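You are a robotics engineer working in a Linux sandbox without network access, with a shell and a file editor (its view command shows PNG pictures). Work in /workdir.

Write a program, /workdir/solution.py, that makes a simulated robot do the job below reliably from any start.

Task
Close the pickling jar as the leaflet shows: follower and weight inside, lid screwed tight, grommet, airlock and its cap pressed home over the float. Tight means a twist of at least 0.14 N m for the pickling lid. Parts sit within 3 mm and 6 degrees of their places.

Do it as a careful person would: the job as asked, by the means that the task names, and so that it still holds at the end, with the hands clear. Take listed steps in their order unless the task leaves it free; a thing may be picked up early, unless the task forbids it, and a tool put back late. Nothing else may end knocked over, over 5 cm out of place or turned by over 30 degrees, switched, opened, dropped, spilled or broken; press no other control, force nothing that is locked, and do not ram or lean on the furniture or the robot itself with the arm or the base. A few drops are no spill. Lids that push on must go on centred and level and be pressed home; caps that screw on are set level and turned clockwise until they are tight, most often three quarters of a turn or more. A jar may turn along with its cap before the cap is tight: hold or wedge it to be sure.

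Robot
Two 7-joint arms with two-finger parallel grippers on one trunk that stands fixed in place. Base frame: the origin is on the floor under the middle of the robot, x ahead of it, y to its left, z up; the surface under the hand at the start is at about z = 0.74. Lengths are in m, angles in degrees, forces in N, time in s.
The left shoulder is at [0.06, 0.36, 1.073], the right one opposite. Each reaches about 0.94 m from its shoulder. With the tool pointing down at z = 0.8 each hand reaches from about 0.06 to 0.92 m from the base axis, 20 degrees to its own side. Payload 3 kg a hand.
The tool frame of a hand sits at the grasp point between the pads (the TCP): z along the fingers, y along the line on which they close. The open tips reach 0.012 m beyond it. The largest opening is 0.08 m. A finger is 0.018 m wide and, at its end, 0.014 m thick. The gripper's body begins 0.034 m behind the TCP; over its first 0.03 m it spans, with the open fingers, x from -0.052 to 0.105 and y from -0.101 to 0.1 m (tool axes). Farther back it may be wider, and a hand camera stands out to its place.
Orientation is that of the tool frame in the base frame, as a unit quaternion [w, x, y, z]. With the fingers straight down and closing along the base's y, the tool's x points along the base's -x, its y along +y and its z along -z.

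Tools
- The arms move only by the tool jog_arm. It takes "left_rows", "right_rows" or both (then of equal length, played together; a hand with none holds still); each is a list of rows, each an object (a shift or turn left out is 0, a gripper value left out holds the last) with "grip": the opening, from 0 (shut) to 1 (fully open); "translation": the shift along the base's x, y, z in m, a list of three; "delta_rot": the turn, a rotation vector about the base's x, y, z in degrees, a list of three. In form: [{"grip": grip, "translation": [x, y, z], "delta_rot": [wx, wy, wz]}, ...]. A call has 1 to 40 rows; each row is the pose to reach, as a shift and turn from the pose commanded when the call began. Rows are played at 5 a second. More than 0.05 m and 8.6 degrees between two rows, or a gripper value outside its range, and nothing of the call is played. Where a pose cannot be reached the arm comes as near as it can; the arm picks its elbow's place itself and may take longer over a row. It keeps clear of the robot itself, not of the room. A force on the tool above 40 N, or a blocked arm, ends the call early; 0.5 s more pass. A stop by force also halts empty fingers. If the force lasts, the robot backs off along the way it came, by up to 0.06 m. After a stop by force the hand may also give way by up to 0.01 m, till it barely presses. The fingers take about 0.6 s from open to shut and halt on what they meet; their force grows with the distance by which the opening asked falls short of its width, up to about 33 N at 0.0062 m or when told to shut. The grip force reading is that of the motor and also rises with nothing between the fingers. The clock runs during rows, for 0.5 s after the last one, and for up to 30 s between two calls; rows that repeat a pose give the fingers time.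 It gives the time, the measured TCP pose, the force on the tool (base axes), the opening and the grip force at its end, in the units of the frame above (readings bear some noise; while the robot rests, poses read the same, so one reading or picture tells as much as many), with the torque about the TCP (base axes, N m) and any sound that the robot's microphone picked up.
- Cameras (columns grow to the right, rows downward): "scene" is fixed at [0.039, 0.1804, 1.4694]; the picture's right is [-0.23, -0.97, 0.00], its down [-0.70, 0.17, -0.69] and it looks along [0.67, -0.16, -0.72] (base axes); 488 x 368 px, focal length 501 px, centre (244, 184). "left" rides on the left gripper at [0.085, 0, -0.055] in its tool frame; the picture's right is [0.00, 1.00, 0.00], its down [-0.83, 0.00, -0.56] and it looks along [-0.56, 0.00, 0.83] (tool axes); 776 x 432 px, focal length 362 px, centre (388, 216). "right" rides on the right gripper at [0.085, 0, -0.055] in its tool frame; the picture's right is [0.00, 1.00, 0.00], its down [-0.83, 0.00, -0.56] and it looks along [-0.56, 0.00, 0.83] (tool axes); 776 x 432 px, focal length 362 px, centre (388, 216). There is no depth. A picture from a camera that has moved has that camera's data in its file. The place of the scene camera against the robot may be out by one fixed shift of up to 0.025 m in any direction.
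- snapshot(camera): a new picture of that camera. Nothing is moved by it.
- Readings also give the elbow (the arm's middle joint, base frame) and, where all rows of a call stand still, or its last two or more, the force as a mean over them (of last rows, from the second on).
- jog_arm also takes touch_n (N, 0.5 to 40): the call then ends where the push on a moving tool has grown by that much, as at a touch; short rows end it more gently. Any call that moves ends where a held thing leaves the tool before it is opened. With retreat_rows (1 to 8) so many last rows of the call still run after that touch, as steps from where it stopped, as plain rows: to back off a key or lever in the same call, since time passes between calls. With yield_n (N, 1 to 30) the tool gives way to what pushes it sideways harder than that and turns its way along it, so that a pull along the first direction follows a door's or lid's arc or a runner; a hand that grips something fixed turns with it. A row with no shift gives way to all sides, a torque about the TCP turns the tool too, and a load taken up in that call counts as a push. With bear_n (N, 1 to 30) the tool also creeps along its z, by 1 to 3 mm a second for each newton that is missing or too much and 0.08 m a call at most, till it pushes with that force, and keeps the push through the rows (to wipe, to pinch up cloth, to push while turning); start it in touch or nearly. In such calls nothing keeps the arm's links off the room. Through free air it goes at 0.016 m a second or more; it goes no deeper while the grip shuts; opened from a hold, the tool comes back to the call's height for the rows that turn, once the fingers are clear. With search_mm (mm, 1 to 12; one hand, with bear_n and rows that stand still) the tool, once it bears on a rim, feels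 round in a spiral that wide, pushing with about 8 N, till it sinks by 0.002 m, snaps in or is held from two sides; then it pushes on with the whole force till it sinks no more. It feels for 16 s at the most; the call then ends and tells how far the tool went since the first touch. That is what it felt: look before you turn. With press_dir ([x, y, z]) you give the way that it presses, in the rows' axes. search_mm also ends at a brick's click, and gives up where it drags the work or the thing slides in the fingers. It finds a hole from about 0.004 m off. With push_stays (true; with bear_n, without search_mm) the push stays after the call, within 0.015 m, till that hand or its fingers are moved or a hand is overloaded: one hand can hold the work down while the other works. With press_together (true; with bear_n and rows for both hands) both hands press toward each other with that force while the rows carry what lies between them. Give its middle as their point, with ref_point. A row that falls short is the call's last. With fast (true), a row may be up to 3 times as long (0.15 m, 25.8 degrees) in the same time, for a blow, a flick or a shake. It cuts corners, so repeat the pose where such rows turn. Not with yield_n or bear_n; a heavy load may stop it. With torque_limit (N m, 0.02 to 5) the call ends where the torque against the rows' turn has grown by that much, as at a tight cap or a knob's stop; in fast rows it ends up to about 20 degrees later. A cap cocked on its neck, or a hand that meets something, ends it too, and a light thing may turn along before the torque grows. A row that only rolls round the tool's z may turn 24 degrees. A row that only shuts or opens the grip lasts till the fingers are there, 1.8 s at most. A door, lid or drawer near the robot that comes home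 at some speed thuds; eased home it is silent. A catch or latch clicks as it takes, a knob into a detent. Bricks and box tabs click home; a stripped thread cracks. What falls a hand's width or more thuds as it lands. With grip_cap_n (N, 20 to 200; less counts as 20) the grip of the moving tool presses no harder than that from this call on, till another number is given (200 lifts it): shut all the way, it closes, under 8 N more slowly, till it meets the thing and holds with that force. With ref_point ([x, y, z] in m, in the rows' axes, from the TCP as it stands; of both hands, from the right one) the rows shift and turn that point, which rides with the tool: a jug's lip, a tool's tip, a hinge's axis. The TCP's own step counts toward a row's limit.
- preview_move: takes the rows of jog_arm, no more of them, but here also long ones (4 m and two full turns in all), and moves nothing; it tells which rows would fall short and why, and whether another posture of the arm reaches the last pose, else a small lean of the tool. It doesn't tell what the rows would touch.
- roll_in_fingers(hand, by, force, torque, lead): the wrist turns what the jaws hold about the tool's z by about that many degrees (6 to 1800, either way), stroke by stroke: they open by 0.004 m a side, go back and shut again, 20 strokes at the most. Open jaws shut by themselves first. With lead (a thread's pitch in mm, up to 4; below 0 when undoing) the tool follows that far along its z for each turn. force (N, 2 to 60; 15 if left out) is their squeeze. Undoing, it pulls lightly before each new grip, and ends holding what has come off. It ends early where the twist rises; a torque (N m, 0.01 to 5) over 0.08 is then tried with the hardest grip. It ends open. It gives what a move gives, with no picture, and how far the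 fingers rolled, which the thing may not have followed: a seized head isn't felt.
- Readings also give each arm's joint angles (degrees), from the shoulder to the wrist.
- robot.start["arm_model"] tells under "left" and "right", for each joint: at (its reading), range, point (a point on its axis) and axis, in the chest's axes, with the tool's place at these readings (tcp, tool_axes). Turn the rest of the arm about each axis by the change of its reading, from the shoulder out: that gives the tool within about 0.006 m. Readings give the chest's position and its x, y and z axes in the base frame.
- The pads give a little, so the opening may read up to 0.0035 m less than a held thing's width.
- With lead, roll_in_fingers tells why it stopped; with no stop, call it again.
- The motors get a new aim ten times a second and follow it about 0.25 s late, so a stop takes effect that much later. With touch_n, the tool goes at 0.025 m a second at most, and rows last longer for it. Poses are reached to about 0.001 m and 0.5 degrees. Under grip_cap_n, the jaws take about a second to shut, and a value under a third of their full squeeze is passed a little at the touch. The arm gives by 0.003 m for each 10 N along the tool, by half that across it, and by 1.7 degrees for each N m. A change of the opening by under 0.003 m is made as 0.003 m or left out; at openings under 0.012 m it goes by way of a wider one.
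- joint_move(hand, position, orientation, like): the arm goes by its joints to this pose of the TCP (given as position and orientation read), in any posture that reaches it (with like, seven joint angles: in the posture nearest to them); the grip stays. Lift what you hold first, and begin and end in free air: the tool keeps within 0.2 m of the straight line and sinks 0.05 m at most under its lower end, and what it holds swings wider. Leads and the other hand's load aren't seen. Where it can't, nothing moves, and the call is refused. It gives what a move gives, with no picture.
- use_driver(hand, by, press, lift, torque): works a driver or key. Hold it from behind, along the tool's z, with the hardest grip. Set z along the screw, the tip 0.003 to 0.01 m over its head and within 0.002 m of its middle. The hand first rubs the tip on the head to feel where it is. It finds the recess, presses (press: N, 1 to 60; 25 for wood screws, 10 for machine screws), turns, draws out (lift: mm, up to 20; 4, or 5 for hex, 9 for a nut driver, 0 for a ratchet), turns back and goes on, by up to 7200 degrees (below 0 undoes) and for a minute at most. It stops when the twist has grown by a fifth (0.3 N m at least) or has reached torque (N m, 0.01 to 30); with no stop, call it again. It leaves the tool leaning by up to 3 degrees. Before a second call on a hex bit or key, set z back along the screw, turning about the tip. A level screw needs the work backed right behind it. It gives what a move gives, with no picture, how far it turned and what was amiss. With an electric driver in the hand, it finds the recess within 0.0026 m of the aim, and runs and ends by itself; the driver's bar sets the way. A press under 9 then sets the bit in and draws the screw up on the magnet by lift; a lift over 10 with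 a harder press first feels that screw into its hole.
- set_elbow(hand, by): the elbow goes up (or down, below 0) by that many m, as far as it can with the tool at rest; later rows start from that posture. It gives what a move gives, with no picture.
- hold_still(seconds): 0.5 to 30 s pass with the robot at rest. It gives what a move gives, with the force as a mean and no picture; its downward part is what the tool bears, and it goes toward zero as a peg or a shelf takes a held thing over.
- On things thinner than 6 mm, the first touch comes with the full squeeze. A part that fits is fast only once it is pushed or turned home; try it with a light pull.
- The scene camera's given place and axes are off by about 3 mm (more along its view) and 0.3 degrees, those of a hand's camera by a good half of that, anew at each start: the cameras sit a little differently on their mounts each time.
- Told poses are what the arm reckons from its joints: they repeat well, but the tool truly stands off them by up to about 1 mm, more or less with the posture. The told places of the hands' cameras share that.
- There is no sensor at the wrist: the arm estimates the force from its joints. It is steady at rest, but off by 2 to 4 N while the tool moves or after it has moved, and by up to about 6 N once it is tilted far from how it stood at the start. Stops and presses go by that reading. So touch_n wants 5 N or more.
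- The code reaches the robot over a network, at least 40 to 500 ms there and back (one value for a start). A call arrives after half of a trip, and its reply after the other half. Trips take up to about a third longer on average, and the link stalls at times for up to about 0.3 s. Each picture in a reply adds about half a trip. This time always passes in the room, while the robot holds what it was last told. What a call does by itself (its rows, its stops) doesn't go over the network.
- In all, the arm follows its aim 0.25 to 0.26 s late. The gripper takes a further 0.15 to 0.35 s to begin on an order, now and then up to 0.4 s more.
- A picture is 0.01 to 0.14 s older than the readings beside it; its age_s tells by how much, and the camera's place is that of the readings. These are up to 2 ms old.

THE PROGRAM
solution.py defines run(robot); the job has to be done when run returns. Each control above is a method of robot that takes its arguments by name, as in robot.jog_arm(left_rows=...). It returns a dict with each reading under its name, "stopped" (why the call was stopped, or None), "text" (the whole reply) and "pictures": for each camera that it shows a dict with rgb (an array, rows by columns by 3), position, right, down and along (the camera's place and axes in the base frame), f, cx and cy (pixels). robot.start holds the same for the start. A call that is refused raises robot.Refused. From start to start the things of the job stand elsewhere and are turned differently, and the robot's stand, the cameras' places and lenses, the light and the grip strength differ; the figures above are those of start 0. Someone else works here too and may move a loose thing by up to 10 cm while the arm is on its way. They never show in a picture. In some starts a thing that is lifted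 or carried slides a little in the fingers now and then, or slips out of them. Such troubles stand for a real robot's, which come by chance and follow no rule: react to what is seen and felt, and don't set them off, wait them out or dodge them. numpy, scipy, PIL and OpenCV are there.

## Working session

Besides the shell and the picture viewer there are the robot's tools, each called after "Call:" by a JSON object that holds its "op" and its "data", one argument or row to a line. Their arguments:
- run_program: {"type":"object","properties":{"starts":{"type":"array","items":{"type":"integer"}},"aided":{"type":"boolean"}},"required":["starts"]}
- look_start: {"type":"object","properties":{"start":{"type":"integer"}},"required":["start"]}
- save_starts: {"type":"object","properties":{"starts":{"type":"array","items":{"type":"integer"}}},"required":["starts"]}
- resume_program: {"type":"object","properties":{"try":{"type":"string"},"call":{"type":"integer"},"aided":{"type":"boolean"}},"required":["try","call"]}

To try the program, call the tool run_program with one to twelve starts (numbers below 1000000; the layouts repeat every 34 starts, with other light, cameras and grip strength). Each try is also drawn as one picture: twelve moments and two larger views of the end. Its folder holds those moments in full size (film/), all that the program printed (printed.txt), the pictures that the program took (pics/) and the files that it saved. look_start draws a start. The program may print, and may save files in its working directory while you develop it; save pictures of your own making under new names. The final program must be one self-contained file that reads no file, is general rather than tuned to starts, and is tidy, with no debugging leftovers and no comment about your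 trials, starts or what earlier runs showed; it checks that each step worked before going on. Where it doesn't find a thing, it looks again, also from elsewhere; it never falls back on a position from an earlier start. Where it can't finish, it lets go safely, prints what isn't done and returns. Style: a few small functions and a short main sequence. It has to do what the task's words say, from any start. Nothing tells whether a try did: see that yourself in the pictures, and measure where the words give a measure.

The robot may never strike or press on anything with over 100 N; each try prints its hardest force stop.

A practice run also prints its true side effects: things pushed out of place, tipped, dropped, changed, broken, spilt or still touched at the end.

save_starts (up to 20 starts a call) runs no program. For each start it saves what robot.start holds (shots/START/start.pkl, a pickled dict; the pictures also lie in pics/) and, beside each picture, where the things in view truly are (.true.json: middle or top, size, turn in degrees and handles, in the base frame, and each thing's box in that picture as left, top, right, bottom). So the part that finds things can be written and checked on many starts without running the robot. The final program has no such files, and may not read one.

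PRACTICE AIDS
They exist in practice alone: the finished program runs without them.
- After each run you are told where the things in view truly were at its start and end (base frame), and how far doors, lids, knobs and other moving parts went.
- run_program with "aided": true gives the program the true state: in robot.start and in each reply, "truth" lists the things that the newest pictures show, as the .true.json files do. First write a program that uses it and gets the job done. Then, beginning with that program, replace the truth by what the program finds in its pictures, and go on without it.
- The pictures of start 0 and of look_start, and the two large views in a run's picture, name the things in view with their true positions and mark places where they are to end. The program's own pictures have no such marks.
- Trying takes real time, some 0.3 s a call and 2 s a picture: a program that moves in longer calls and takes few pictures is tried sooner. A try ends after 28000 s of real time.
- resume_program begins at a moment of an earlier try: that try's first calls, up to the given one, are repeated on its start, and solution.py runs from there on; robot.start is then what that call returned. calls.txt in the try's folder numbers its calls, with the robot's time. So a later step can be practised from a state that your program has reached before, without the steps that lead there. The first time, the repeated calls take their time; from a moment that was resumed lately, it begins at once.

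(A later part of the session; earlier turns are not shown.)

View /workdir/runs/016_start51/film.png

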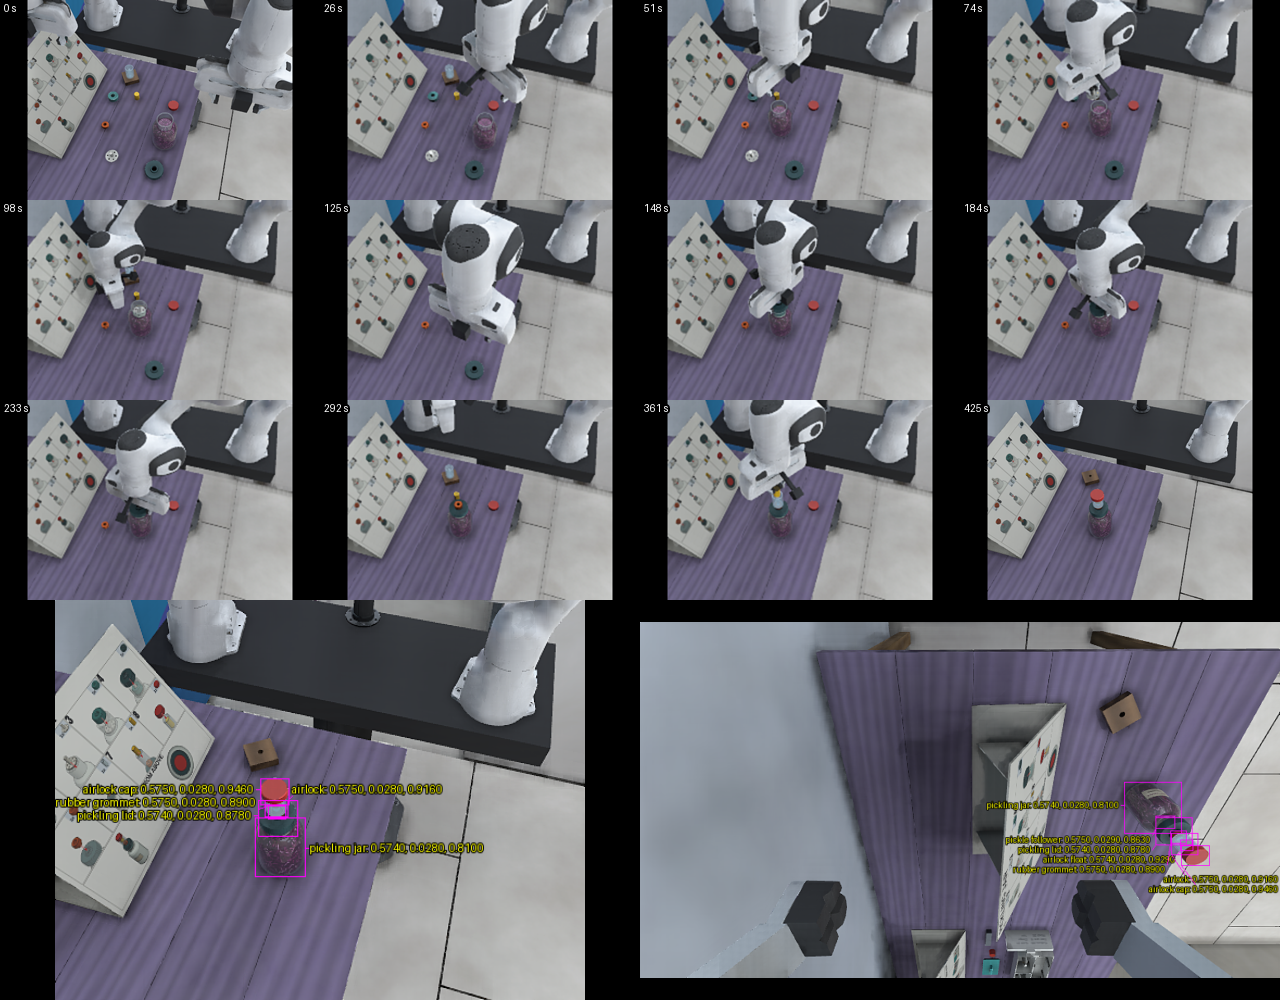

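```bash
cd /workdir && cat mk.sh && cat src/1_facts.py src/2_seeing.py
```

```text
#!/bin/bash
cd /workdir; cat src/[0-9]_*.py > solution.py; [ "$1" = final ] || cat dev/dbg.py >> solution.py; python3 -m py_compile solution.py
"""Close the pickling jar: follower, weight, lid, grommet, airlock, float and cap, in the leaflet's order."""
from collections import namedtuple

import cv2
import numpy as np
from scipy.optimize import minimize
from scipy.spatial.transform import Rotation as Rot

TABLE = 0.74
TRAVEL = 1.03
UP = np.array([0.0, 0.0, 1.0])

# Every part is a solid of revolution. All lengths here are in mm.
# profile: (radius, height) corners; colour: ranges of hue, saturation and brightness against the table;
# grip: (width, height of the pads' middle); rest, seat: height of its foot over the table, loose and in place.
Part = namedtuple('Part', 'profile colour grip rest seat')
PARTS = dict(
    jar=Part([(0, 0), (42, 2), (42, 89), (40.5, 93), (38.4, 96.6), (33, 101.5), (27, 105.5), (27.05, 140),
              (23.65, 140), (23.65, 108), (0, 108)], ((20, 52), (0.13, 9), (-9, 9)), (54, 131), 0, 0),
    follower=Part([(0, 0), (21, 0), (21.85, 3.2), (6, 3.2), (6, 28.5), (4.5, 30), (0, 30)],
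                  ((-180, 180), (0, 0.06), (0.05, 9)), (12, 28), 0, 108),
    weight=Part([(6.7, 0), (19, 0), (21, 2), (21, 16), (19, 18), (8.7, 18), (6.7, 16)],
                ((172, 195), (0.13, 9), (-9, 9)), (42, 19), 0, 111.3),
    lid=Part([(8, 0), (30.7, 0), (30, 16.3), (12.2, 16.3), (12, 22.1), (8.7, 22.1), (8, 14)],
             ((152, 174), (0.13, 9), (-9, 0.1)), (62, 12), 0, 127),
    grommet=Part([(4.5, 0), (7, 0), (8, 1), (8, 8), (13.05, 8), (13.05, 17), (12, 18), (6, 18), (4.5, 16.5)],
                 ((-52, -22), (0.42, 9), (-9, 9)), (26, 19), 0, 141),
    airlock=Part([(0, 0), (4.5, 0), (4.5, 16.2), (17, 16.2), (17, 66), (14.5, 66), (14.5, 19), (4, 19), (4, 57),
                  (3, 58), (0, 58)], ((115, 170), (0.045, 0.22), (0, 9)), (34, 54), 4, 143),
    float=Part([(0, 0), (10.08, 0), (10.08, 29), (9, 30), (0, 30)],
               ((-100, -65), (0.45, 9), (-9, 9)), (20, 32), 0, 174),
    cap=Part([(0, 0), (20.5, 0), (20.5, 11.5), (19.5, 12.5), (0, 12.5)],
             ((-18, 12), (0.45, 9), (-9, 9)), (41, 11), 0, 200))
TABLE_COLOUR = ((55, 85), (0.17, 0.34), (-9, 9))
PAPER_COLOUR = ((-180, 180), (0, 0.08), (-0.1, 9))
LEAFLET_WIDTH, LEAFLET_HEIGHT, LEAFLET_LEAN = 0.42, 0.265, 30

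# The stretch of table that is searched, as a grid of cells.
CELL = 0.003
GRID = np.stack(np.meshgrid(np.arange(0.18, 1.06, CELL), np.arange(-0.5, 0.5, CELL), indexing='ij'), -1)


class Trouble(Exception):
    """A step did not work."""


def size(name):
    """A part's radius and height in m."""
    return np.max(PARTS[name].profile, 0) / 1000


# ---------------------------------------------------------------- seeing

def sample(image, pixels):
    """The image's values at an array of (column, row) places; zero outside it."""
    flat = np.float32(pixels).reshape(-1, pixels.shape[-2], 2)
    return cv2.remap(image, flat, None, cv2.INTER_LINEAR).reshape(*pixels.shape[:-1], *image.shape[2:])


class View:
    """A hand camera's picture, with its colours and edges."""

    def __init__(self, picture, correction, hidden):
        self.eye = np.array(picture['position'], float) + correction
        self.axes = np.array([picture[key] for key in ('right', 'down', 'along')], float).T
        self.focal, self.centre = picture['f'], np.array([picture['cx'], picture['cy']]) - 0.5
        rgb = cv2.GaussianBlur(np.float32(picture['rgb']), (0, 0), 0.7)
        lab = cv2.cvtColor(rgb / 255, cv2.COLOR_RGB2Lab)
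        gx, gy = (cv2.Scharr(lab, -1, dx, 1 - dx, scale=1 / 32) for dx in (1, 0))
        self.gradients = np.dstack([(gx * gx).sum(2), (gx * gy).sum(2), (gy * gy).sum(2)])
        # The purple table serves as the reference for white balance and brightness.
        r, g, b = np.moveaxis(np.log(rgb + 8), -1, 0)
        tones = np.dstack([r - g, b - g, (r + g + b) / 3])
        purple = (b - g > 0.1) & (r - g > 0) & (b - r > 0.04)
        table = np.median(tones[purple], 0) if purple.mean() > 0.03 else np.array([0.1, 0.21, 4.8])
        u, v, self.light = np.moveaxis(tones - table + [0.09, 0.23, 0], -1, 0)
        self.hue, self.saturation = np.degrees(np.arctan2(v, u)), np.hypot(u, v)
        self.open = np.ones(g.shape, np.float32)
        for points in hidden:
            cv2.fillConvexPoly(self.open, self.hull(points), 0)

    def project(self, points):
        local = (points - self.eye) @ self.axes
        return self.centre + self.focal * local[..., :2] / np.maximum(local[..., 2:], 1e-3)

    def hull(self, points):
        return cv2.convexHull(np.int32(self.project(points).round()))

    def mask(self, colour):
        (h0, h1), (s0, s1), (l0, l1) = colour
        return self.open * (((self.hue - h0) % 360 <= h1 - h0) & (s0 <= self.saturation) & (self.saturation <= s1)
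                            & (l0 <= self.light) & (self.light <= l1))

    def plan(self, image, height):
        """The image as it lies on the search grid at this height."""
        return sample(image, self.project(np.dstack([GRID, np.full(GRID.shape[:2], height)])))

    def edges(self, points, tangents):
        """How clearly an edge runs through each point along its tangent."""
        at = self.project(points)
        way = self.project(points + 1e-4 * tangents) - at
        u, v = np.moveaxis(way / (np.linalg.norm(way, axis=-1, keepdims=True) + 1e-9), -1, 0)
        xx, xy, yy = np.moveaxis(sample(self.gradients, at), -1, 0)
        across = np.maximum(v * v * xx - 2 * u * v * xy + u * u * yy, 0)
        return np.log1p(across / (1 + 4 * np.maximum(xx + yy - across, 0))) / 2


def share(views, colour, height):
    """Per grid cell: the share of the views that show this colour there, and how many see the cell."""
    seen = sum(view.plan(view.open, height) for view in views)
    return sum(view.plan(view.mask(colour), height) for view in views) / np.maximum(seen, 1), seen


def ring_mean(image, inner, outer):
    k = np.arange(-int(outer / CELL) - 1, int(outer / CELL) + 2) * CELL
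    radius = np.hypot(k, k[:, None])
    kernel = np.float32((inner <= radius) & (radius <= outer))
    return cv2.filter2D(image, -1, kernel / kernel.sum())


def spot(name, views, allowed=True):
    """Where a loose part's colour fills a disc of its size best, and how well."""
    radius, height = size(name)
    colour, _ = share(views, PARTS[name].colour, TABLE + (0.003 if name == 'follower' else 0.75 * height))
    score = ring_mean(colour, 0, 0.85 * radius) - 1.5 * ring_mean(colour, radius + 0.006, radius + 0.016)
    score = cv2.GaussianBlur(score, (0, 0), 1) * allowed
    return GRID[np.unravel_index(score.argmax(), score.shape)], score.max()


def find_leaflet(views):
    """The middle of the leaflet's lower edge, the way that it faces, and how well that fits."""
    paper, table = share(views, PAPER_COLOUR, TABLE)[0], share(views, TABLE_COLOUR, TABLE)[0]
    k = np.arange(-85, 86) * CELL
    best = (None, None, -1)
    for angle in np.radians(np.arange(0, 360, 2)):
        ahead = k[:, None] * np.cos(angle) + k * np.sin(angle)
        aside = abs(k[:, None] * np.sin(angle) - k * np.cos(angle)) - LEAFLET_WIDTH / 2
        strip = abs(ahead + 0.012) < 0.012
        zones = (paper, strip & (aside < 0)), (table, (abs(ahead - 0.012) < 0.012) & (aside < 0)), \
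            (table + 0.2, strip & (abs(aside - 0.015) < 0.015))
        score = np.prod([cv2.filter2D(image, -1, np.float32(zone) / zone.sum()) for image, zone in zones], 0)
        if score.max() > best[2]:
            best = GRID[np.unravel_index(score.argmax(), score.shape)], np.array([np.cos(angle), np.sin(angle)]), score.max()
    return best


def outline(name, eye):
    """Points on a part's edges that can be seen from eye, and their tangents; all in the part's own axes."""
    corners = np.array(PARTS[name].profile) / 1000
    points, tangents = [], []
    for (r0, z0), (r, z), (r1, z1) in zip(np.roll(corners, 1, 0), corners, np.roll(corners, -1, 0)):
        if r > 0 and abs(np.angle(complex(r1 - r, z1 - z) / complex(r - r0, z - z0), deg=True)) > 40:
            a = np.linspace(0, 2 * np.pi, int(30 + 2500 * r), endpoint=False)
            points.append(np.c_[r * np.cos(a), r * np.sin(a), np.full(len(a), z)])
            tangents.append(np.c_[-np.sin(a), np.cos(a), np.zeros(len(a))])
        grazing = (r - (r1 - r) / (z1 - z) * (z - eye[2])) / np.hypot(*eye[:2]) if z1 > z + 0.003 else 2
        if abs(grazing) < 1:
            for a in np.arctan2(eye[1], eye[0]) + np.arccos(grazing) * np.array([1, -1]):
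                low, high = np.array([[r * np.cos(a), r * np.sin(a), z], [r1 * np.cos(a), r1 * np.sin(a), z1]])
                points.append(np.linspace(low, high, int((z1 - z) / 0.002) + 2)[1:-1])
                tangents.append(np.tile((high - low) / np.linalg.norm(high - low), (len(points[-1]), 1)))
    points, tangents = np.vstack(points), np.vstack(tangents)
    solid = cv2.erode(cv2.fillPoly(np.zeros((1500, 500), np.uint8), [np.int32(corners * 1e4)], 1), np.ones((5, 5)))
    rays = (eye - points) / np.linalg.norm(eye - points, axis=1, keepdims=True)
    x, y, z = np.moveaxis(points[:, None] + rays[:, None] * np.arange(0.001, 0.12, 0.001)[:, None], -1, 0)
    seen = ~sample(solid, np.dstack([np.hypot(x, y), z]) * 1e4).any(1)
    return points[seen], tangents[seen]


Match = namedtuple('Match', 'foot turn clarity colour')


def match(name, views, foot, spread, turn=Rot.identity()):
    """Fit a part's edges to the views. spread: how far to search along its x, y, z (mm) and about its y (degrees)."""
    spread, pivot = np.array(spread, float), UP * PARTS[name].grip[1] / 1000
    pixel = 1000 * min(np.linalg.norm(view.eye - foot - pivot) / view.focal for view in views)
    steps = np.array([1.5 * pixel, 1.5 * pixel, 4 * pixel, 3])

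    def poses(shifts):
        turns = turn * Rot.from_euler('y', shifts[:, 3:], degrees=True)
        return foot + turn.apply(shifts[:, :3] / 1000 + pivot) - turns.apply(pivot), turns

    def outlines(shift):
        feet, turns = poses(shift[None])
        return [outline(name, turns[0].inv().apply(view.eye - feet[0])) for view in views]

    def scores(shifts):
        feet, turns = poses(shifts)
        axes = turns.inv().as_matrix()
        return np.mean([view.edges(feet[:, None] + points @ axes, tangents @ axes).mean(1)
                        for view, (points, tangents) in zip(views, shapes)], 0)

    shapes = outlines(np.zeros(4))
    grid = np.stack(np.meshgrid(*[np.arange(-n, n + 1) for n in spread // steps]), -1).reshape(-1, 4) * steps
    rough = np.concatenate([scores(grid[i:i + 1000]) for i in range(0, len(grid), 1000)])
    best, free = grid[rough.argmax()], np.diag(steps)[spread > 0]
    shapes = outlines(best)
    simplex = np.vstack([np.zeros(len(free)), 0.6 * np.eye(len(free))])
    fine = minimize(lambda x: -scores((best + x @ free)[None])[0], simplex[0], method='Nelder-Mead',
                    options=dict(initial_simplex=simplex, xatol=0.02, fatol=1e-3))
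    feet, turns = poses((best + fine.x @ free)[None])
    colour = np.mean([coloured(name, view, feet[0] + turns[0].apply(points)) for view, (points, _) in zip(views, shapes)])
    return Match(feet[0], turns[0], -fine.fun, colour)


def coloured(name, view, points):
    """The share of the picture round these points that has the part's colour."""
    inside = cv2.fillConvexPoly(np.zeros_like(view.open), view.hull(points), 1)
    return (inside * view.mask(PARTS[name].colour)).sum() / max((inside * view.open).sum(), 1)
```

```bash
cd /workdir && cat src/3_moving.py src/4_bench.py
```

```text
# ---------------------------------------------------------------- moving

def attitude(yaw, tilt=0.0):
    """The tool pointing down, its camera looking along yaw; tilt raises the camera's side."""
    return Rot.from_euler('yz', [180 + tilt, yaw], degrees=True)


def box(x, y, z, step=0.012):
    return np.stack(np.meshgrid(*[np.linspace(a, b, int((b - a) / step) + 2) for a, b in (x, y, z)]), -1).reshape(-1, 3)


def fingers(opening):
    """Points on the fingers in tool axes: tip and shank of each."""
    half = opening / 2
    tip = box((-0.01, 0.01), (half, half + 0.015), (-0.006, 0.013))
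    shank = np.vstack([tip[tip[:, 2] < 0], box((-0.012, 0.012), (half + 0.005, half + 0.034), (-0.034, -0.028))])
    return [piece * [1, side, 1] for side in (1, -1) for piece in (tip, shank)]


PAD, TIP = 0.0035, 0.0125  # the pads' middle and the finger tips, beyond the TCP
HAND = np.vstack([box((-0.023, 0.023), (-0.104, 0.104), (-0.045, -0.034)),
                  box((-0.034, 0.034), (-0.104, 0.104), (-0.125, -0.07), 0.02),
                  box((-0.054, -0.03), (-0.015, 0.015), (-0.082, -0.044), 0.02),
                  box((0.074, 0.112), (-0.015, 0.015), (-0.084, -0.047), 0.02)])


class Arm:
    """One arm: its readings, its moves and its camera."""

    def __init__(self, robot, side):
        start, model = robot.start, robot.start['arm_model'][side]
        self.robot, self.side = robot, side
        self.shoulder = np.array(start['chest position']) + np.array(model['point'][1]) @ np.array(start['chest axes'])
        self.sense = np.sign(model['axis'][6][2])
        self.rolls = np.sort(self.sense * np.array(model['range'][6])) + [20, -20]
        self.correction, self.calibrated, self.holding = np.zeros(3), False, None
        self.read(start)

    def bearing(self, point):
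        return np.degrees(np.arctan2(point[1] - self.shoulder[1], point[0] - self.shoulder[0]))

    def read(self, reply):
        self.pos, self.force, self.torque, self.width, quaternion = (
            np.array(reply[f'{self.side}_{key}']) for key in ('position', 'force', 'wrist_torque', 'width', 'orientation'))
        self.turn = Rot.from_quat(np.roll(quaternion, -1))
        x, y, _ = self.turn.as_matrix().T
        wound = self.bearing(self.pos) + self.sense * reply[self.side + '_joint angles'][6]
        self.yaw = wound + (np.degrees(np.arctan2(-y[0], y[1])) - wound + 180) % 360 - 180
        self.tilt = np.degrees(np.arcsin(x[2]))
        return reply

    def jog(self, rows, **options):
        return self.read(self.robot.jog_arm(**{self.side + '_rows': rows}, **options))

    def move(self, pos, yaw=None, tilt=None, opening=None, step=0.03, **options):
        """Go straight to a pose. Returns why the move was stopped, if it was."""
        turn = np.array([0 if yaw is None else yaw - self.yaw, 0 if tilt is None else tilt - self.tilt])
        shift = np.array(pos) - self.pos
        count = int(max(np.linalg.norm(shift) / step, np.linalg.norm(turn) / 7.5)) + 1
        if count > 40:
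            yaw, tilt = [self.yaw, self.tilt] + turn
            return (self.move(self.pos + shift / 2, *([yaw, tilt] - turn / 2), opening, step, **options)
                    or self.move(pos, yaw, tilt, opening, step, **options))
        grip = {} if opening is None else {'grip': min(opening / 0.08, 1.0)}
        rows = [{'translation': list(t * shift), **grip,
                 'delta_rot': list((attitude(*([self.yaw, self.tilt] + t * turn)) * self.turn.inv()).as_rotvec(degrees=True))}
                for t in np.arange(1, count + 1) / count]
        return self.jog(rows, **options)['stopped']

    def go(self, *pose, **options):
        """A move that must not meet anything."""
        stopped = self.move(*pose, **options)
        if stopped:
            raise Trouble(stopped)

    def rise(self, height=TRAVEL, **options):
        if self.pos[2] < height - 0.005:
            self.go([*self.pos[:2], height], **options)

    def travel(self, pos, yaw, tilt=0.0, opening=None):
        """Go up, across and down to a pose."""
        self.rise()
        self.go([*pos[:2], max(TRAVEL, pos[2])], yaw, tilt, opening)
        if pos[2] < TRAVEL:
            self.go(pos, yaw, tilt, step=0.02)

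    def park(self):
        home = self.shoulder + [0.19, 0.06 * np.sign(self.shoulder[1]), 0.23]
        if np.linalg.norm(self.pos - home) > 0.02:
            self.rise(TRAVEL + 0.06)
            self.go(home, 0, 0)

    def grip(self, opening, force=200):
        self.jog([{'grip': min(opening / 0.08, 1.0)}] * 2, grip_cap_n=force)

    def look(self):
        self.read(self.robot.hold_still(seconds=0.5))
        picture = self.robot.snapshot(camera=self.side)['pictures'][self.side]
        hidden = [self.pos + self.turn.apply(piece) for piece in fingers(self.width)]
        return View(picture, self.turn.apply(self.correction), hidden)

    def links(self, pos, yaw, tilt):
        """Points along the wrist and the arm with their radii, or None where the pose is out of reach."""
        along = attitude(yaw, tilt).apply(UP)
        hub = pos - 0.207 * along
        inward = self.shoulder - hub
        inward -= along * (inward @ along)
        wrist = hub + 0.088 * inward / np.linalg.norm(inward)
        span = self.shoulder - wrist
        stretch = np.linalg.norm(span)
        if stretch > 0.711:
            return None
        forearm = (0.393 ** 2 - 0.327 ** 2 + stretch ** 2) / (2 * stretch)
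        rise = UP - span * span[2] / stretch ** 2
        elbow = wrist + span * forearm / stretch + rise / np.linalg.norm(rise) * np.sqrt(max(0.393 ** 2 - forearm ** 2, 0))
        return np.vstack([pos - 0.15 * along, hub, np.linspace(wrist, elbow, 8)]), np.r_[0.05, 0.05, np.full(8, 0.075)]

    def reaches(self, pos, yaw=0.0, tilt=0.0):
        return all(self.links(np.array([*pos[:2], z]), yaw, tilt) for z in (pos[2], TRAVEL))


# ---------------------------------------------------------------- knowing where things are

Grasp = namedtuple('Grasp', 'gap arm yaw tilt')
SURVEY = [((0.40, 0.02, 1.2), -15, 10), ((0.42, 0.04, 1.2), -90, 22), ((0.64, 0.02, 1.17), -90, 22),
          ((0.62, 0.15, 1.17), -140, 15)]
SECOND_SURVEY = [((0.45, -0.1, 1.15), -110, 30), ((0.7, 0.15, 1.12), -60, 15), ((0.45, 0.2, 1.15), -30, 20)]


def resting(name, xy):
    return np.array([*xy[:2], TABLE + PARTS[name].rest / 1000])


def opening_for(name):
    return min(PARTS[name].grip[0] / 1000 + 0.016, 0.08)


def grasp_point(name, foot, yaw, tilt):
    """The TCP for holding an upright part; a tilted pad is raised by what its corner dips."""
    dip = 0.009 * (np.cos(np.radians(tilt)) + abs(np.sin(np.radians(tilt))) - 1)
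    return foot + UP * (PARTS[name].grip[1] / 1000 + dip) - attitude(yaw, tilt).apply(UP * PAD)


class Bench:
    """The table as last seen: the feet of the jar and of the loose parts, the leaflet, and what is on the jar."""

    def __init__(self, robot):
        self.arms = [Arm(robot, 'left'), Arm(robot, 'right')]
        self.loose, self.stack, self.feet = list(PARTS), ['jar'], {}
        self.leaflet = self.block = self.bare = None

    def use(self, arm):
        for other in self.arms:
            if other is not arm:
                other.park()
        return arm

    def seat(self, name):
        return self.feet['jar'] + UP * PARTS[name].seat / 1000

    def survey(self):
        """Look over the whole table, from more places if something is missing."""
        arm, views = self.use(self.arms[0]), []
        arm.rise(TRAVEL + 0.06)
        for stations in (SURVEY, SECOND_SURVEY):
            for station in stations:
                arm.go(*station, opening=0.08)
                views.append(arm.look())
            *leaflet, fit = find_leaflet(views)
            self.leaflet = leaflet if fit > 0.3 else self.leaflet
            self.bare = share(views, TABLE_COLOUR, TABLE)[0]
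            self.feet = {}
            self.notice(views)
            if len(self.feet) == len(self.loose) and self.leaflet:
                break
        if 'jar' not in self.feet:
            raise Trouble('the jar is not to be seen')

    def notice(self, views):
        """Note the places of the loose things that these views show; returns their names."""
        allowed, found = np.ones(GRID.shape[:2], bool), []
        if self.leaflet:
            allowed = self.leaflet_gap(np.dstack([GRID, np.full(allowed.shape, TABLE)])) > 0.005
        for name in sorted(self.loose, key=lambda name: -PARTS[name].colour[1][0]):
            xy, score = spot(name, views, allowed)
            if score > 0.35:
                search = 22 if name == 'jar' else 9
                seen = match(name, views, resting(name, xy), (search, search, 0, 0))
                if seen.clarity > 0.4:
                    self.feet[name] = seen.foot
                    allowed &= np.linalg.norm(GRID - seen.foot[:2], axis=-1) > size(name)[0] + 0.005
                    found.append(name)
        if 'airlock' in found:
            self.block = self.feet['airlock']
        return found

    def leaflet_gap(self, points):
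        edge, facing = self.leaflet
        offset, height, lean = points[..., :2] - edge, points[..., 2] - TABLE, np.radians(LEAFLET_LEAN)
        return np.max([offset @ facing * np.cos(lean) + height * np.sin(lean), height - LEAFLET_HEIGHT,
                       abs(offset @ [-facing[1], facing[0]]) - LEAFLET_WIDTH / 2], 0)

    def columns(self, without):
        """The things on the table as upright cylinders: foot, radius, height."""
        things = [(foot, *size(name)) for name, foot in self.feet.items() if name not in (without, 'jar')]
        if without != 'jar':
            things += [(self.feet['jar'], 0.042, 0.1), (self.feet['jar'], 0.028, 0.14)]
            things += [(self.seat(name), *size(name)) for name in self.stack[1:]]
        return things + ([] if self.block is None else [(self.block, 0.043, 0.016)])

    def gap(self, arm, name, foot, yaw, tilt):
        """The least room round the hand and arm as they take the part there; None if out of reach."""
        pos = grasp_point(name, foot, yaw, tilt)
        if not arm.reaches(pos, yaw, tilt):
            return None
        hand = pos + attitude(yaw, tilt).apply(np.vstack([HAND, *fingers(opening_for(name))]))
        links, radii = arm.links(pos, yaw, tilt)
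        points, radii = np.vstack([hand, links]), np.r_[np.zeros(len(hand)), radii]
        gaps = [np.r_[hand[:len(HAND), 2] - TABLE, np.ones(len(points) - len(HAND))]]
        if self.leaflet:
            gaps.append(self.leaflet_gap(points))
        for base, radius, height in self.columns(name):
            out, over = np.linalg.norm(points[:, :2] - base[:2], axis=1) - radius, points[:, 2] - base[2] - height
            gaps.append(np.where((out > 0) & (over > 0), np.hypot(out, over), np.maximum(out, over)))
        return (np.min(gaps, 0) - radii).min()

    def grasps(self, name, foot, arms, tilts=(0,)):
        """The ways to take a part, the best first."""
        options = []
        for arm in arms:
            for roll in np.arange(arm.rolls[0], arm.rolls[1] + 1, 9):
                for tilt in tilts:
                    gap = self.gap(arm, name, foot, arm.bearing(foot) + roll, tilt)
                    if gap is not None:
                        merit = min(gap, 0.015) + 0.003 * arm.calibrated - 1e-5 * abs(roll) - 1e-4 * abs(tilt) + 0.02 * min(gap, 0.04)
                        options.append((merit, Grasp(gap, arm, arm.bearing(foot) + roll, tilt)))
        return [grasp for _, grasp in sorted(options, key=lambda option: -option[0])]

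    def builders(self, jar=None):
        """The arms that can work over the jar with the tool upright."""
        return [arm for arm in self.arms if arm.reaches((self.feet['jar'] if jar is None else jar) + 0.13 * UP)]
```

```bash
cd /workdir && cat src/5_job.py dev/dbg.py; ls; ls runs
```

```text
# ---------------------------------------------------------------- handling

ROOM = 0.008
TILTS = (-15, 0, 12, 22, 30, 38)
BASE = dict(follower='jar', weight='follower', lid='jar', grommet='lid', airlock='grommet', float='airlock', cap='airlock')


def view_jar(bench, arm, roll, height):
    """Look at the jar from a little to its side and from this height over its top; follow it if it was moved."""
    for _ in range(3):
        top = bench.stack[-1]
        foot, yaw = bench.seat(top), arm.bearing(bench.feet['jar']) + roll
        if arm not in bench.builders():
            break
        crown = max(bench.seat(name)[2] + size(name)[1] for name in bench.stack)
        pos = np.array([*foot[:2], crown + height])
        aside = pos - attitude(yaw).apply([0.025, 0, 0])
        pos = aside if arm.reaches(aside) else pos
        (arm.go if np.linalg.norm(arm.pos - pos) < 0.06 else arm.travel)(pos, yaw, 0)
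        view = arm.look()
        seen = match(top, [view], foot, (7, 7, 2, 0))
        if seen.clarity > 0.5:
            return view, seen
        if 'jar' not in bench.notice([view]):
            break
    raise Trouble('the jar is not where it was')


def calibrate(bench, arm):
    """Find how the camera sits on its hand, by looking at the jar from four sides."""
    rows, values = [], []
    for roll in np.linspace(*arm.rolls, 4):
        _, seen = view_jar(bench, arm, roll, 0.04)
        rows.append(np.c_[-arm.turn.as_matrix(), np.eye(3)[:, :2]])
        values.append(seen.foot - [0, 0, bench.seat(bench.stack[-1])[2]])
    solution = np.linalg.lstsq(np.vstack(rows), np.concatenate(values), rcond=None)[0]
    arm.correction, arm.calibrated = arm.correction + solution[:3], True
    bench.feet['jar'] = resting('jar', solution[3:])


def lower(arm, pos, yaw, tilt, approach=0.012):
    """Come down to a pose in shrinking steps, each of which takes out the error left by the last."""
    for height in (approach, 0.5 * approach, 0.2 * approach, 0):
        if arm.move(pos + UP * height, yaw, tilt, step=0.005, touch_n=7):
            return False
    return True


def take(bench, name, grasp):
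    """Pick a part up. Returns False, with the hand empty, if it isn't where it was."""
    _, arm, yaw, tilt = grasp
    planned = bench.feet[name]
    bench.use(arm).travel(grasp_point(name, planned, yaw, tilt) + 0.05 * UP, yaw, tilt, opening_for(name))
    view = arm.look()
    seen = match(name, [view], planned, (7, 7, 0, 0))
    if seen.clarity < 0.5 or seen.colour < 0.3:
        if name not in bench.notice([view]):
            bench.survey()
        return False
    if not lower(arm, grasp_point(name, seen.foot, yaw, tilt), yaw, tilt):
        raise Trouble(f'the fingers met something beside the {name}')
    width = PARTS[name].grip[0] / 1000
    arm.grip(width - 0.003 if name == 'grommet' else 0, 200 if name == 'lid' else 20)
    if abs(arm.width - width) > 0.005:
        raise Trouble(f'the fingers missed the {name}')
    arm.holding = name, arm.turn.inv().apply(seen.foot - arm.pos), tilt
    arm.rise(arm.pos[2] + 0.025, step=0.008)
    return True


def check_hold(arm, view):
    """Measure how the part sits in the fingers now."""
    name, offset, tilt = arm.holding
    upright = arm.turn * attitude(0, tilt).inv()
    seen = match(name, [view], arm.pos + arm.turn.apply(offset), (5, 1.5, 6, 9), upright)
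    if seen.clarity < 0.4:
        raise Trouble(f'the {name} has shifted in the fingers')
    tilt -= (upright.inv() * seen.turn).as_rotvec(degrees=True)[1]
    arm.holding = name, arm.turn.inv().apply(seen.foot - arm.pos), tilt


def hand_pose(arm, foot, yaw):
    """The pose in which the held part stands upright at this foot."""
    _, offset, tilt = arm.holding
    return foot - attitude(yaw, tilt).apply(offset), yaw, tilt


def let_go(arm, by=0.012):
    arm.grip(PARTS[arm.holding[0]].grip[0] / 1000 + by)
    arm.holding = None
    arm.rise(arm.pos[2] + 0.035, step=0.008)


def set_down(bench, arm, foot, yaw):
    name = arm.holding[0]
    arm.travel(*hand_pose(arm, foot + 0.04 * UP, yaw))
    check_hold(arm, arm.look())
    if lower(arm, *hand_pose(arm, foot + 0.003 * UP, yaw)):
        arm.move(*hand_pose(arm, foot - 0.002 * UP, yaw), step=0.001, touch_n=5)
    let_go(arm)
    bench.feet[name] = foot


def free_place(bench, name, grasp):
    """A place on bare table where this grasp can leave the part and an upright hand has room to take it."""
    _, arm, yaw, tilt = grasp
    start = bench.feet[name]
    cells = GRID[::5, ::5][ring_mean(bench.bare, 0, size(name)[0] + 0.02)[::5, ::5] > 0.9]
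    for foot, radius, _ in bench.columns(name):
        cells = cells[np.linalg.norm(cells - foot[:2], axis=1) > radius + size(name)[0] + 0.025]
    for xy in sorted(cells, key=lambda xy: np.linalg.norm(xy - start[:2])):
        foot = resting(name, xy)
        way = yaw + arm.bearing(foot) - arm.bearing(start)
        near = [other for other in bench.builders() if np.linalg.norm((foot - other.shoulder)[:2]) < 0.76]
        if near and (bench.gap(arm, name, foot, way, tilt) or 0) > 0.012:
            if any(option.gap > 0.014 for option in bench.grasps(name, foot, near)):
                return foot, way
    raise Trouble(f'there is no free place for the {name}')


def fetch(bench, name):
    """Get the part into an upright hand that reaches the jar, by way of a better place if need be."""
    for _ in range(6):
        if name not in bench.feet:
            raise Trouble(f'the {name} is not to be seen')
        direct = bench.grasps(name, bench.feet[name], bench.builders())[:1]
        if direct and direct[0].gap > ROOM:
            if not direct[0].arm.calibrated:
                calibrate(bench, bench.use(direct[0].arm))
            if take(bench, name, direct[0]):
                return direct[0].arm
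            continue
        slanted = bench.grasps(name, bench.feet[name], bench.arms, TILTS)[:1]
        if not slanted or slanted[0].gap < 0.002:
            break
        place = free_place(bench, name, slanted[0])
        if take(bench, name, slanted[0]):
            set_down(bench, slanted[0].arm, *place)
    raise Trouble(f'the {name} could not be picked up')


def bring_jar_near(bench):
    """Move the jar by its neck just far enough for an upright hand to work over it."""
    for _ in range(3):
        if bench.builders():
            return
        grasp = bench.grasps('jar', bench.feet['jar'], bench.arms, TILTS)[0]
        arm, foot = grasp.arm, bench.feet['jar']
        inward = np.r_[(arm.shoulder - foot)[:2], 0]
        place = foot + inward * (1 - 0.775 / np.linalg.norm(inward))
        if take(bench, 'jar', grasp):
            lower(arm, *hand_pose(arm, place - 0.002 * UP, grasp.yaw), approach=0.025)
            let_go(arm)
            bench.feet['jar'] = place
    raise Trouble('the jar is out of reach')


# ---------------------------------------------------------------- the job

def line_up(bench, arm, name):
    """Measure the held part and its place in one picture. Returns the place and the hand's yaw."""
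    roll = arm.rolls[1] if name == 'lid' else 90 * np.sign(arm.rolls.sum())
    view, top = view_jar(bench, arm, roll, np.linalg.norm(arm.holding[1]) + 0.04)
    check_hold(arm, view)
    base = BASE[name]
    seen = match(base, [view], np.array([*top.foot[:2], bench.seat(base)[2]]), (3, 3, 1, 0))
    bench.feet['jar'] = resting('jar', seen.foot)
    return seen.foot + UP * (PARTS[name].seat - PARTS[base].seat) / 1000, arm.yaw


def drop_in(bench, arm, name, place, yaw):
    """Lower the part till the finger tips are just over the rim round it, and let it go."""
    rim = place[2] + dict(follower=0.032, weight=0.0287, float=0.035)[name]
    pos, yaw, tilt = hand_pose(arm, place, yaw)
    if not lower(arm, np.array([*pos[:2], rim + TIP + 0.002]), yaw, tilt, approach=0.022):
        raise Trouble(f'the {name} caught on the way in')
    let_go(arm)


def screw_on(bench, arm, name, place, yaw):
    lower(arm, *hand_pose(arm, place + 0.015 * UP, yaw))
    arm.move(*hand_pose(arm, place + 0.004 * UP, yaw), step=0.002, touch_n=6)
    for _ in range(48):
        if arm.yaw - 15 < arm.bearing(arm.pos) + arm.rolls[0]:
            hold = arm.pos
            arm.grip(0.078)
            arm.rise(hold[2] + 0.03, step=0.01)
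            arm.go(hold + 0.025 * UP, arm.bearing(hold) + arm.rolls[1], 0)
            lower(arm, hold, arm.yaw, 0)
            arm.grip(0)
        arm.jog([{'delta_rot': [0, 0, -a]} for a in (5, 10, 15, 15, 15, 15)], bear_n=20)
        if arm.torque[2] > 0.28:
            break
    let_go(arm)


def push_on(bench, arm, name, place, yaw):
    entry = dict(grommet=0.009, airlock=0.017, cap=0.011)[name]
    lower(arm, *hand_pose(arm, place + entry * UP, yaw))
    arm.move(*hand_pose(arm, place - 0.002 * UP, yaw), step=0.002, touch_n=6)
    let_go(arm)
    top = place + UP * (size(name)[1] + TIP)
    arm.go(top + 0.025 * UP, yaw, 0, opening=0.02 if name == 'airlock' else 0)
    lower(arm, top + 0.006 * UP, yaw, 0)
    arm.move(top - 0.004 * UP, yaw, 0, step=0.002, touch_n=6)
    for force in (15, 30):
        arm.jog([{}] * 6, bear_n=force)
    arm.rise(arm.pos[2] + 0.035, step=0.008)


STEPS = dict(follower=drop_in, weight=drop_in, lid=screw_on, grommet=push_on, airlock=push_on, float=drop_in, cap=push_on)


def run(robot):
    bench = Bench(robot)
    try:
        bench.survey()
        bring_jar_near(bench)
        for name, step in STEPS.items():
            arm = fetch(bench, name)
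            step(bench, arm, name, *line_up(bench, arm, name))
            bench.loose.remove(name)
            del bench.feet[name]
            bench.stack.append(name)
            view_jar(bench, arm, arm.yaw - arm.bearing(arm.pos), 0.04)
    except Trouble as trouble:
        print('Not done:', trouble)
    for arm in bench.arms:
        arm.park()


# ======== development wrapper ========
import pickle as _pickle, time as _time, traceback as _tb
_LOG = open('log.txt', 'w'); _T = {}; _N = [0]; _PIC = []
_NAMES = dict(jar='pickling jar', follower='pickle follower', weight='pickling weight', lid='pickling lid', grommet='rubber grommet', airlock='airlock', float='airlock float', cap='airlock cap', block='drying block')
def _p(*a): print(*a, file=_LOG, flush=True)
def _upd(o):
    for t in o.get('truth', []):
        for k, n in _NAMES.items():
            if t['name'] == n: _T[k] = t
class _Robot:
    def __init__(s, r): s._r, s.start, s.Refused = r, r.start, r.Refused; _upd(r.start)
    def __getattr__(s, f):
        def call(**k):
            o = getattr(s._r, f)(**k); _N[0] += 1; _upd(o)
            extra = [l for l in o['text'].split('\n') if not l.startswith(('clock', 'left_', 'right_', 'chest')) and 'joints allow' not in l]
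            if f == 'snapshot': _p(f'#{_N[0]} snap'); return o
            if f == 'hold_still' and not extra: return o
            side = 'right' if 'right_rows' in k or k.get('hand') == 'right' else 'left'
            g = lambda key: o[f'{side}_{key}']
            m = Rot.from_quat(np.roll(g('orientation'), -1)).as_matrix()
            opts = {a: b for a, b in k.items() if 'rows' not in a}
            _p(f'#{_N[0]} {o["clock"]:.1f} {side[0]} {g("position")} yaw {np.degrees(np.arctan2(-m[0,1], m[1,1])):.1f} tilt {np.degrees(np.arcsin(m[2,0])):.1f},{np.degrees(np.arcsin(m[2,1])):.1f} F {g("force")} Tz {g("wrist_torque")[2]} w {g("width")} g {g("grasp_force")}', opts or '', *[e[:260] for e in extra])
            return o
        return call
def _wrap(name, show=None):
    f = globals().get(name)
    if f is None: return
    def g(*a, **k):
        if not show: _p('>>', name, *[x for x in a if isinstance(x, str)], *[f'gap {x.gap*1000:.0f} {x.arm.side} yaw {x.yaw:.0f} tilt {x.tilt}' for x in a if isinstance(x, Grasp)])
        try: r = f(*a, **k)
        except Trouble as t:
            if not getattr(t, 'seen', 0): _p('!! TROUBLE', name, t); t.seen = 1
            raise
        if show: show(r, *a, **k)
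        return r
    globals()[name] = g
    for k, v in STEPS.items():
        if v is f: STEPS[k] = g
def _match(r, name, views, foot, spread, turn=Rot.identity()):
    t = _T.get(name); tr = ''
    if t: tr = f" | truth err {np.round((r.foot + r.turn.apply(UP * size(name)[1] / 2) - t['centre']) * 1000, 1)} tilt {t['tilt']}"
    _p(f'     match {name} x{len(views)} {np.round(r.foot, 4)} d {np.round(turn.inv().apply(r.foot - foot) * 1000, 1)} lean {(turn.inv() * r.turn).as_rotvec(degrees=True)[1]:.1f} clar {r.clarity:.2f} col {r.colour:.2f}{tr}')
_wrap('match', _match)
_wrap('spot', lambda r, name, views, *a: _p(f'     spot {name} x{len(views)} {np.round(r[0], 3)} {r[1]:.2f}'))
_wrap('find_leaflet', lambda r, *a: _p('     leaflet', r))
for _f in 'calibrate take set_down fetch bring_jar_near line_up drop_in screw_on push_on free_place recover press_home tighten stand_up check_seat'.split(): _wrap(_f)
_wrap('calibrate', lambda r, b, arm: _p('     correction', np.round(arm.correction * 1000, 2)))
_run = run
def run(robot):
    try: _run(_Robot(robot))
    except Exception: _p(_tb.format_exc()); raise
    _p('END', {k: (t['centre'], t['tilt']) for k, t in _T.items()})
__pycache__
dev
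mk.sh
pics
runs
shots
solution.py
src
start0
v
002_start1
004_start0
005_start18
005_start26
005_start6
006_start18
006_start26
006_start6
007_start31
008_start31
009_start17
010_start17
011_start17
012_start17
013_start34
013_start42
013_start58
014_start40
014_start48
014_start49
014_start51
014_start60
015_start51
016_start51
```

```bash
cd /workdir && ./mk.sh && cat v/tab.txt | head -50
```

```text
--- 0 [0.5871, 0.246, 1.1293] [0.4967, -0.2121, 1.0356] [0.039  0.1804 1.4694] 501.2 [0.0, -0.0001, 1.0729]
   airlock                [0.456, -0.107, 0.777] [0.034, 0.034, 0.066] 148.0 0 [0.744, 0.81] slr
   airlock cap            [0.583, 0.069, 0.746] [0.041, 0.041, 0.012] -121.0 0 [0.74, 0.752] slr
   airlock float          [0.612, -0.1, 0.755] [0.02, 0.02, 0.03] 87.0 0 [0.74, 0.77] slr
   drying block           [0.456, -0.107, 0.75] [0.06, 0.06, 0.02] 148.0 0 [0.74, 0.76] slr
   pickle follower        [0.862, -0.045, 0.755] [0.044, 0.044, 0.03] 150.0 0 [0.74, 0.77] slr
   pickling jar           [0.406, 0.051, 0.81] [0.084, 0.084, 0.14] 76.0 0 [0.74, 0.88] slr
   pickling jar leaflet   [0.636, -0.288, 0.873] [0.42, 0.193, 0.265] -179.0 0 [0.74, 1.005] slr
   pickling lid           [0.571, -0.025, 0.751] [0.062, 0.062, 0.022] 78.0 0 [0.74, 0.762] slr
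   pickling weight        [0.674, -0.09, 0.749] [0.042, 0.04, 0.018] 67.0 0 [0.74, 0.758] slr
   rubber grommet         [0.714, -0.03, 0.749] [0.026, 0.026, 0.018] 114.0 0 [0.74, 0.758] slr
--- 1 [0.501, 0.1262, 1.1232] [0.4317, -0.3194, 1.1198] [1.423  0.4719 1.5859] 505.5 [-0.0, -0.0, 1.0731]
   airlock                [0.484, -0.136, 0.777] [0.034, 0.034, 0.066] -176.0 0 [0.744, 0.81] slr
   airlock cap            [0.393, -0.058, 0.746] [0.041, 0.041, 0.012] 66.0 0 [0.74, 0.752] slr
   airlock float          [0.536, 0.013, 0.755] [0.02, 0.02, 0.03] 77.0 0 [0.74, 0.77] slr
   drying block           [0.484, -0.136, 0.75] [0.06, 0.06, 0.02] -176.0 0 [0.74, 0.76] slr
   pickle follower        [0.692, 0.026, 0.755] [0.044, 0.044, 0.03] -126.0 0 [0.74, 0.77] slr
   pickling jar           [0.626, -0.103, 0.81] [0.084, 0.084, 0.14] 179.0 0 [0.74, 0.88] slr
   pickling jar leaflet   [0.645, -0.384, 0.873] [0.42, 0.193, 0.265] -173.0 0 [0.74, 1.005] slr
   pickling lid           [0.79, 0.02, 0.751] [0.062, 0.062, 0.022] -125.0 0 [0.74, 0.762] slr
   pickling weight        [0.761, -0.144, 0.749] [0.042, 0.04, 0.018] -145.0 0 [0.74, 0.758] slr
   rubber grommet         [0.48, -0.019, 0.749] [0.026, 0.026, 0.018] 6.0 0 [0.74, 0.758] slr
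--- 2 [0.4614, 0.2576, 1.0443] [0.5464, -0.1615, 1.0345] [1.1833 0.2876 1.4674] 450.8 [0.0001, 0.0001, 1.0731]
   airlock                [0.446, 0.052, 0.777] [0.034, 0.034, 0.066] 163.0 0 [0.744, 0.81] slr
   airlock cap            [0.479, 0.218, 0.746] [0.041, 0.041, 0.012] -165.0 0 [0.74, 0.752] slr
   airlock float          [0.425, -0.018, 0.755] [0.02, 0.02, 0.03] 121.0 0 [0.74, 0.77] slr
   drying block           [0.446, 0.052, 0.75] [0.06, 0.06, 0.02] 163.0 0 [0.74, 0.76] slr
   pickle follower        [0.579, 0.193, 0.755] [0.044, 0.044, 0.03] -114.0 0 [0.74, 0.77] slr
   pickling jar           [0.567, 0.052, 0.81] [0.084, 0.084, 0.14] -50.0 0 [0.74, 0.88] slr
   pickling jar leaflet   [0.639, -0.216, 0.873] [0.42, 0.193, 0.265] 164.0 0 [0.74, 1.005] slr
   pickling lid           [0.688, 0.12, 0.751] [0.062, 0.062, 0.022] -109.0 0 [0.74, 0.762] slr
   pickling weight        [0.794, 0.053, 0.749] [0.042, 0.04, 0.018] -122.0 0 [0.74, 0.758] slr
   rubber grommet         [0.799, 0.223, 0.749] [0.026, 0.026, 0.018] 53.0 0 [0.74, 0.758] slr
--- 3 [0.5332, 0.2229, 1.106] [0.5544, -0.2751, 1.1364] [1.1941 0.5451 1.7908] 505.5 [-0.0001, -0.0, 1.0729]
   airlock                [0.437, -0.088, 0.777] [0.034, 0.034, 0.066] -176.0 0 [0.744, 0.81] slr
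   airlock cap            [0.344, -0.016, 0.746] [0.041, 0.041, 0.012] 33.0 0 [0.74, 0.752] slr
   airlock float          [0.644, -0.061, 0.755] [0.02, 0.02, 0.03] -52.0 0 [0.74, 0.77] slr
   drying block           [0.437, -0.088, 0.75] [0.06, 0.06, 0.02] -176.0 0 [0.74, 0.76] slr
   pickle follower        [0.494, 0.02, 0.755] [0.044, 0.044, 0.03] -140.0 0 [0.74, 0.77] slr
   pickling jar           [0.641, 0.03, 0.81] [0.084, 0.084, 0.14] -138.0 0 [0.74, 0.88] slr
   pickling jar leaflet   [0.627, -0.297, 0.873] [0.42, 0.193, 0.265] -175.0 0 [0.74, 1.005] slr
   pickling lid           [0.842, 0.063, 0.751] [0.062, 0.062, 0.022] -98.0 0 [0.74, 0.762] slr
   pickling weight        [0.361, 0.055, 0.749] [0.042, 0.04, 0.018] -77.0 0 [0.74, 0.758] slr
   rubber grommet         [0.699, 0.119, 0.749] [0.026, 0.026, 0.018] 172.0 0 [0.74, 0.758] slr
--- 4 [0.6098, 0.243, 1.1294] [0.6076, -0.3277, 1.0867] [0.188  0.1805 1.5509] 471.4 [0.0001, 0.0001, 1.0731]
   airlock                [0.506, -0.079, 0.777] [0.034, 0.034, 0.066] -156.0 0 [0.744, 0.81] slr
   airlock cap            [0.452, 0.092, 0.746] [0.041, 0.041, 0.012] -37.0 0 [0.74, 0.752] slr
   airlock float          [0.701, -0.005, 0.755] [0.02, 0.02, 0.03] 147.0 0 [0.74, 0.77] slr
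   drying block           [0.506, -0.079, 0.75] [0.06, 0.06, 0.02] -156.0 0 [0.74, 0.76] slr
   pickle follower        [0.802, 0.013, 0.755] [0.044, 0.044, 0.03] 24.0 0 [0.74, 0.77] slr
```

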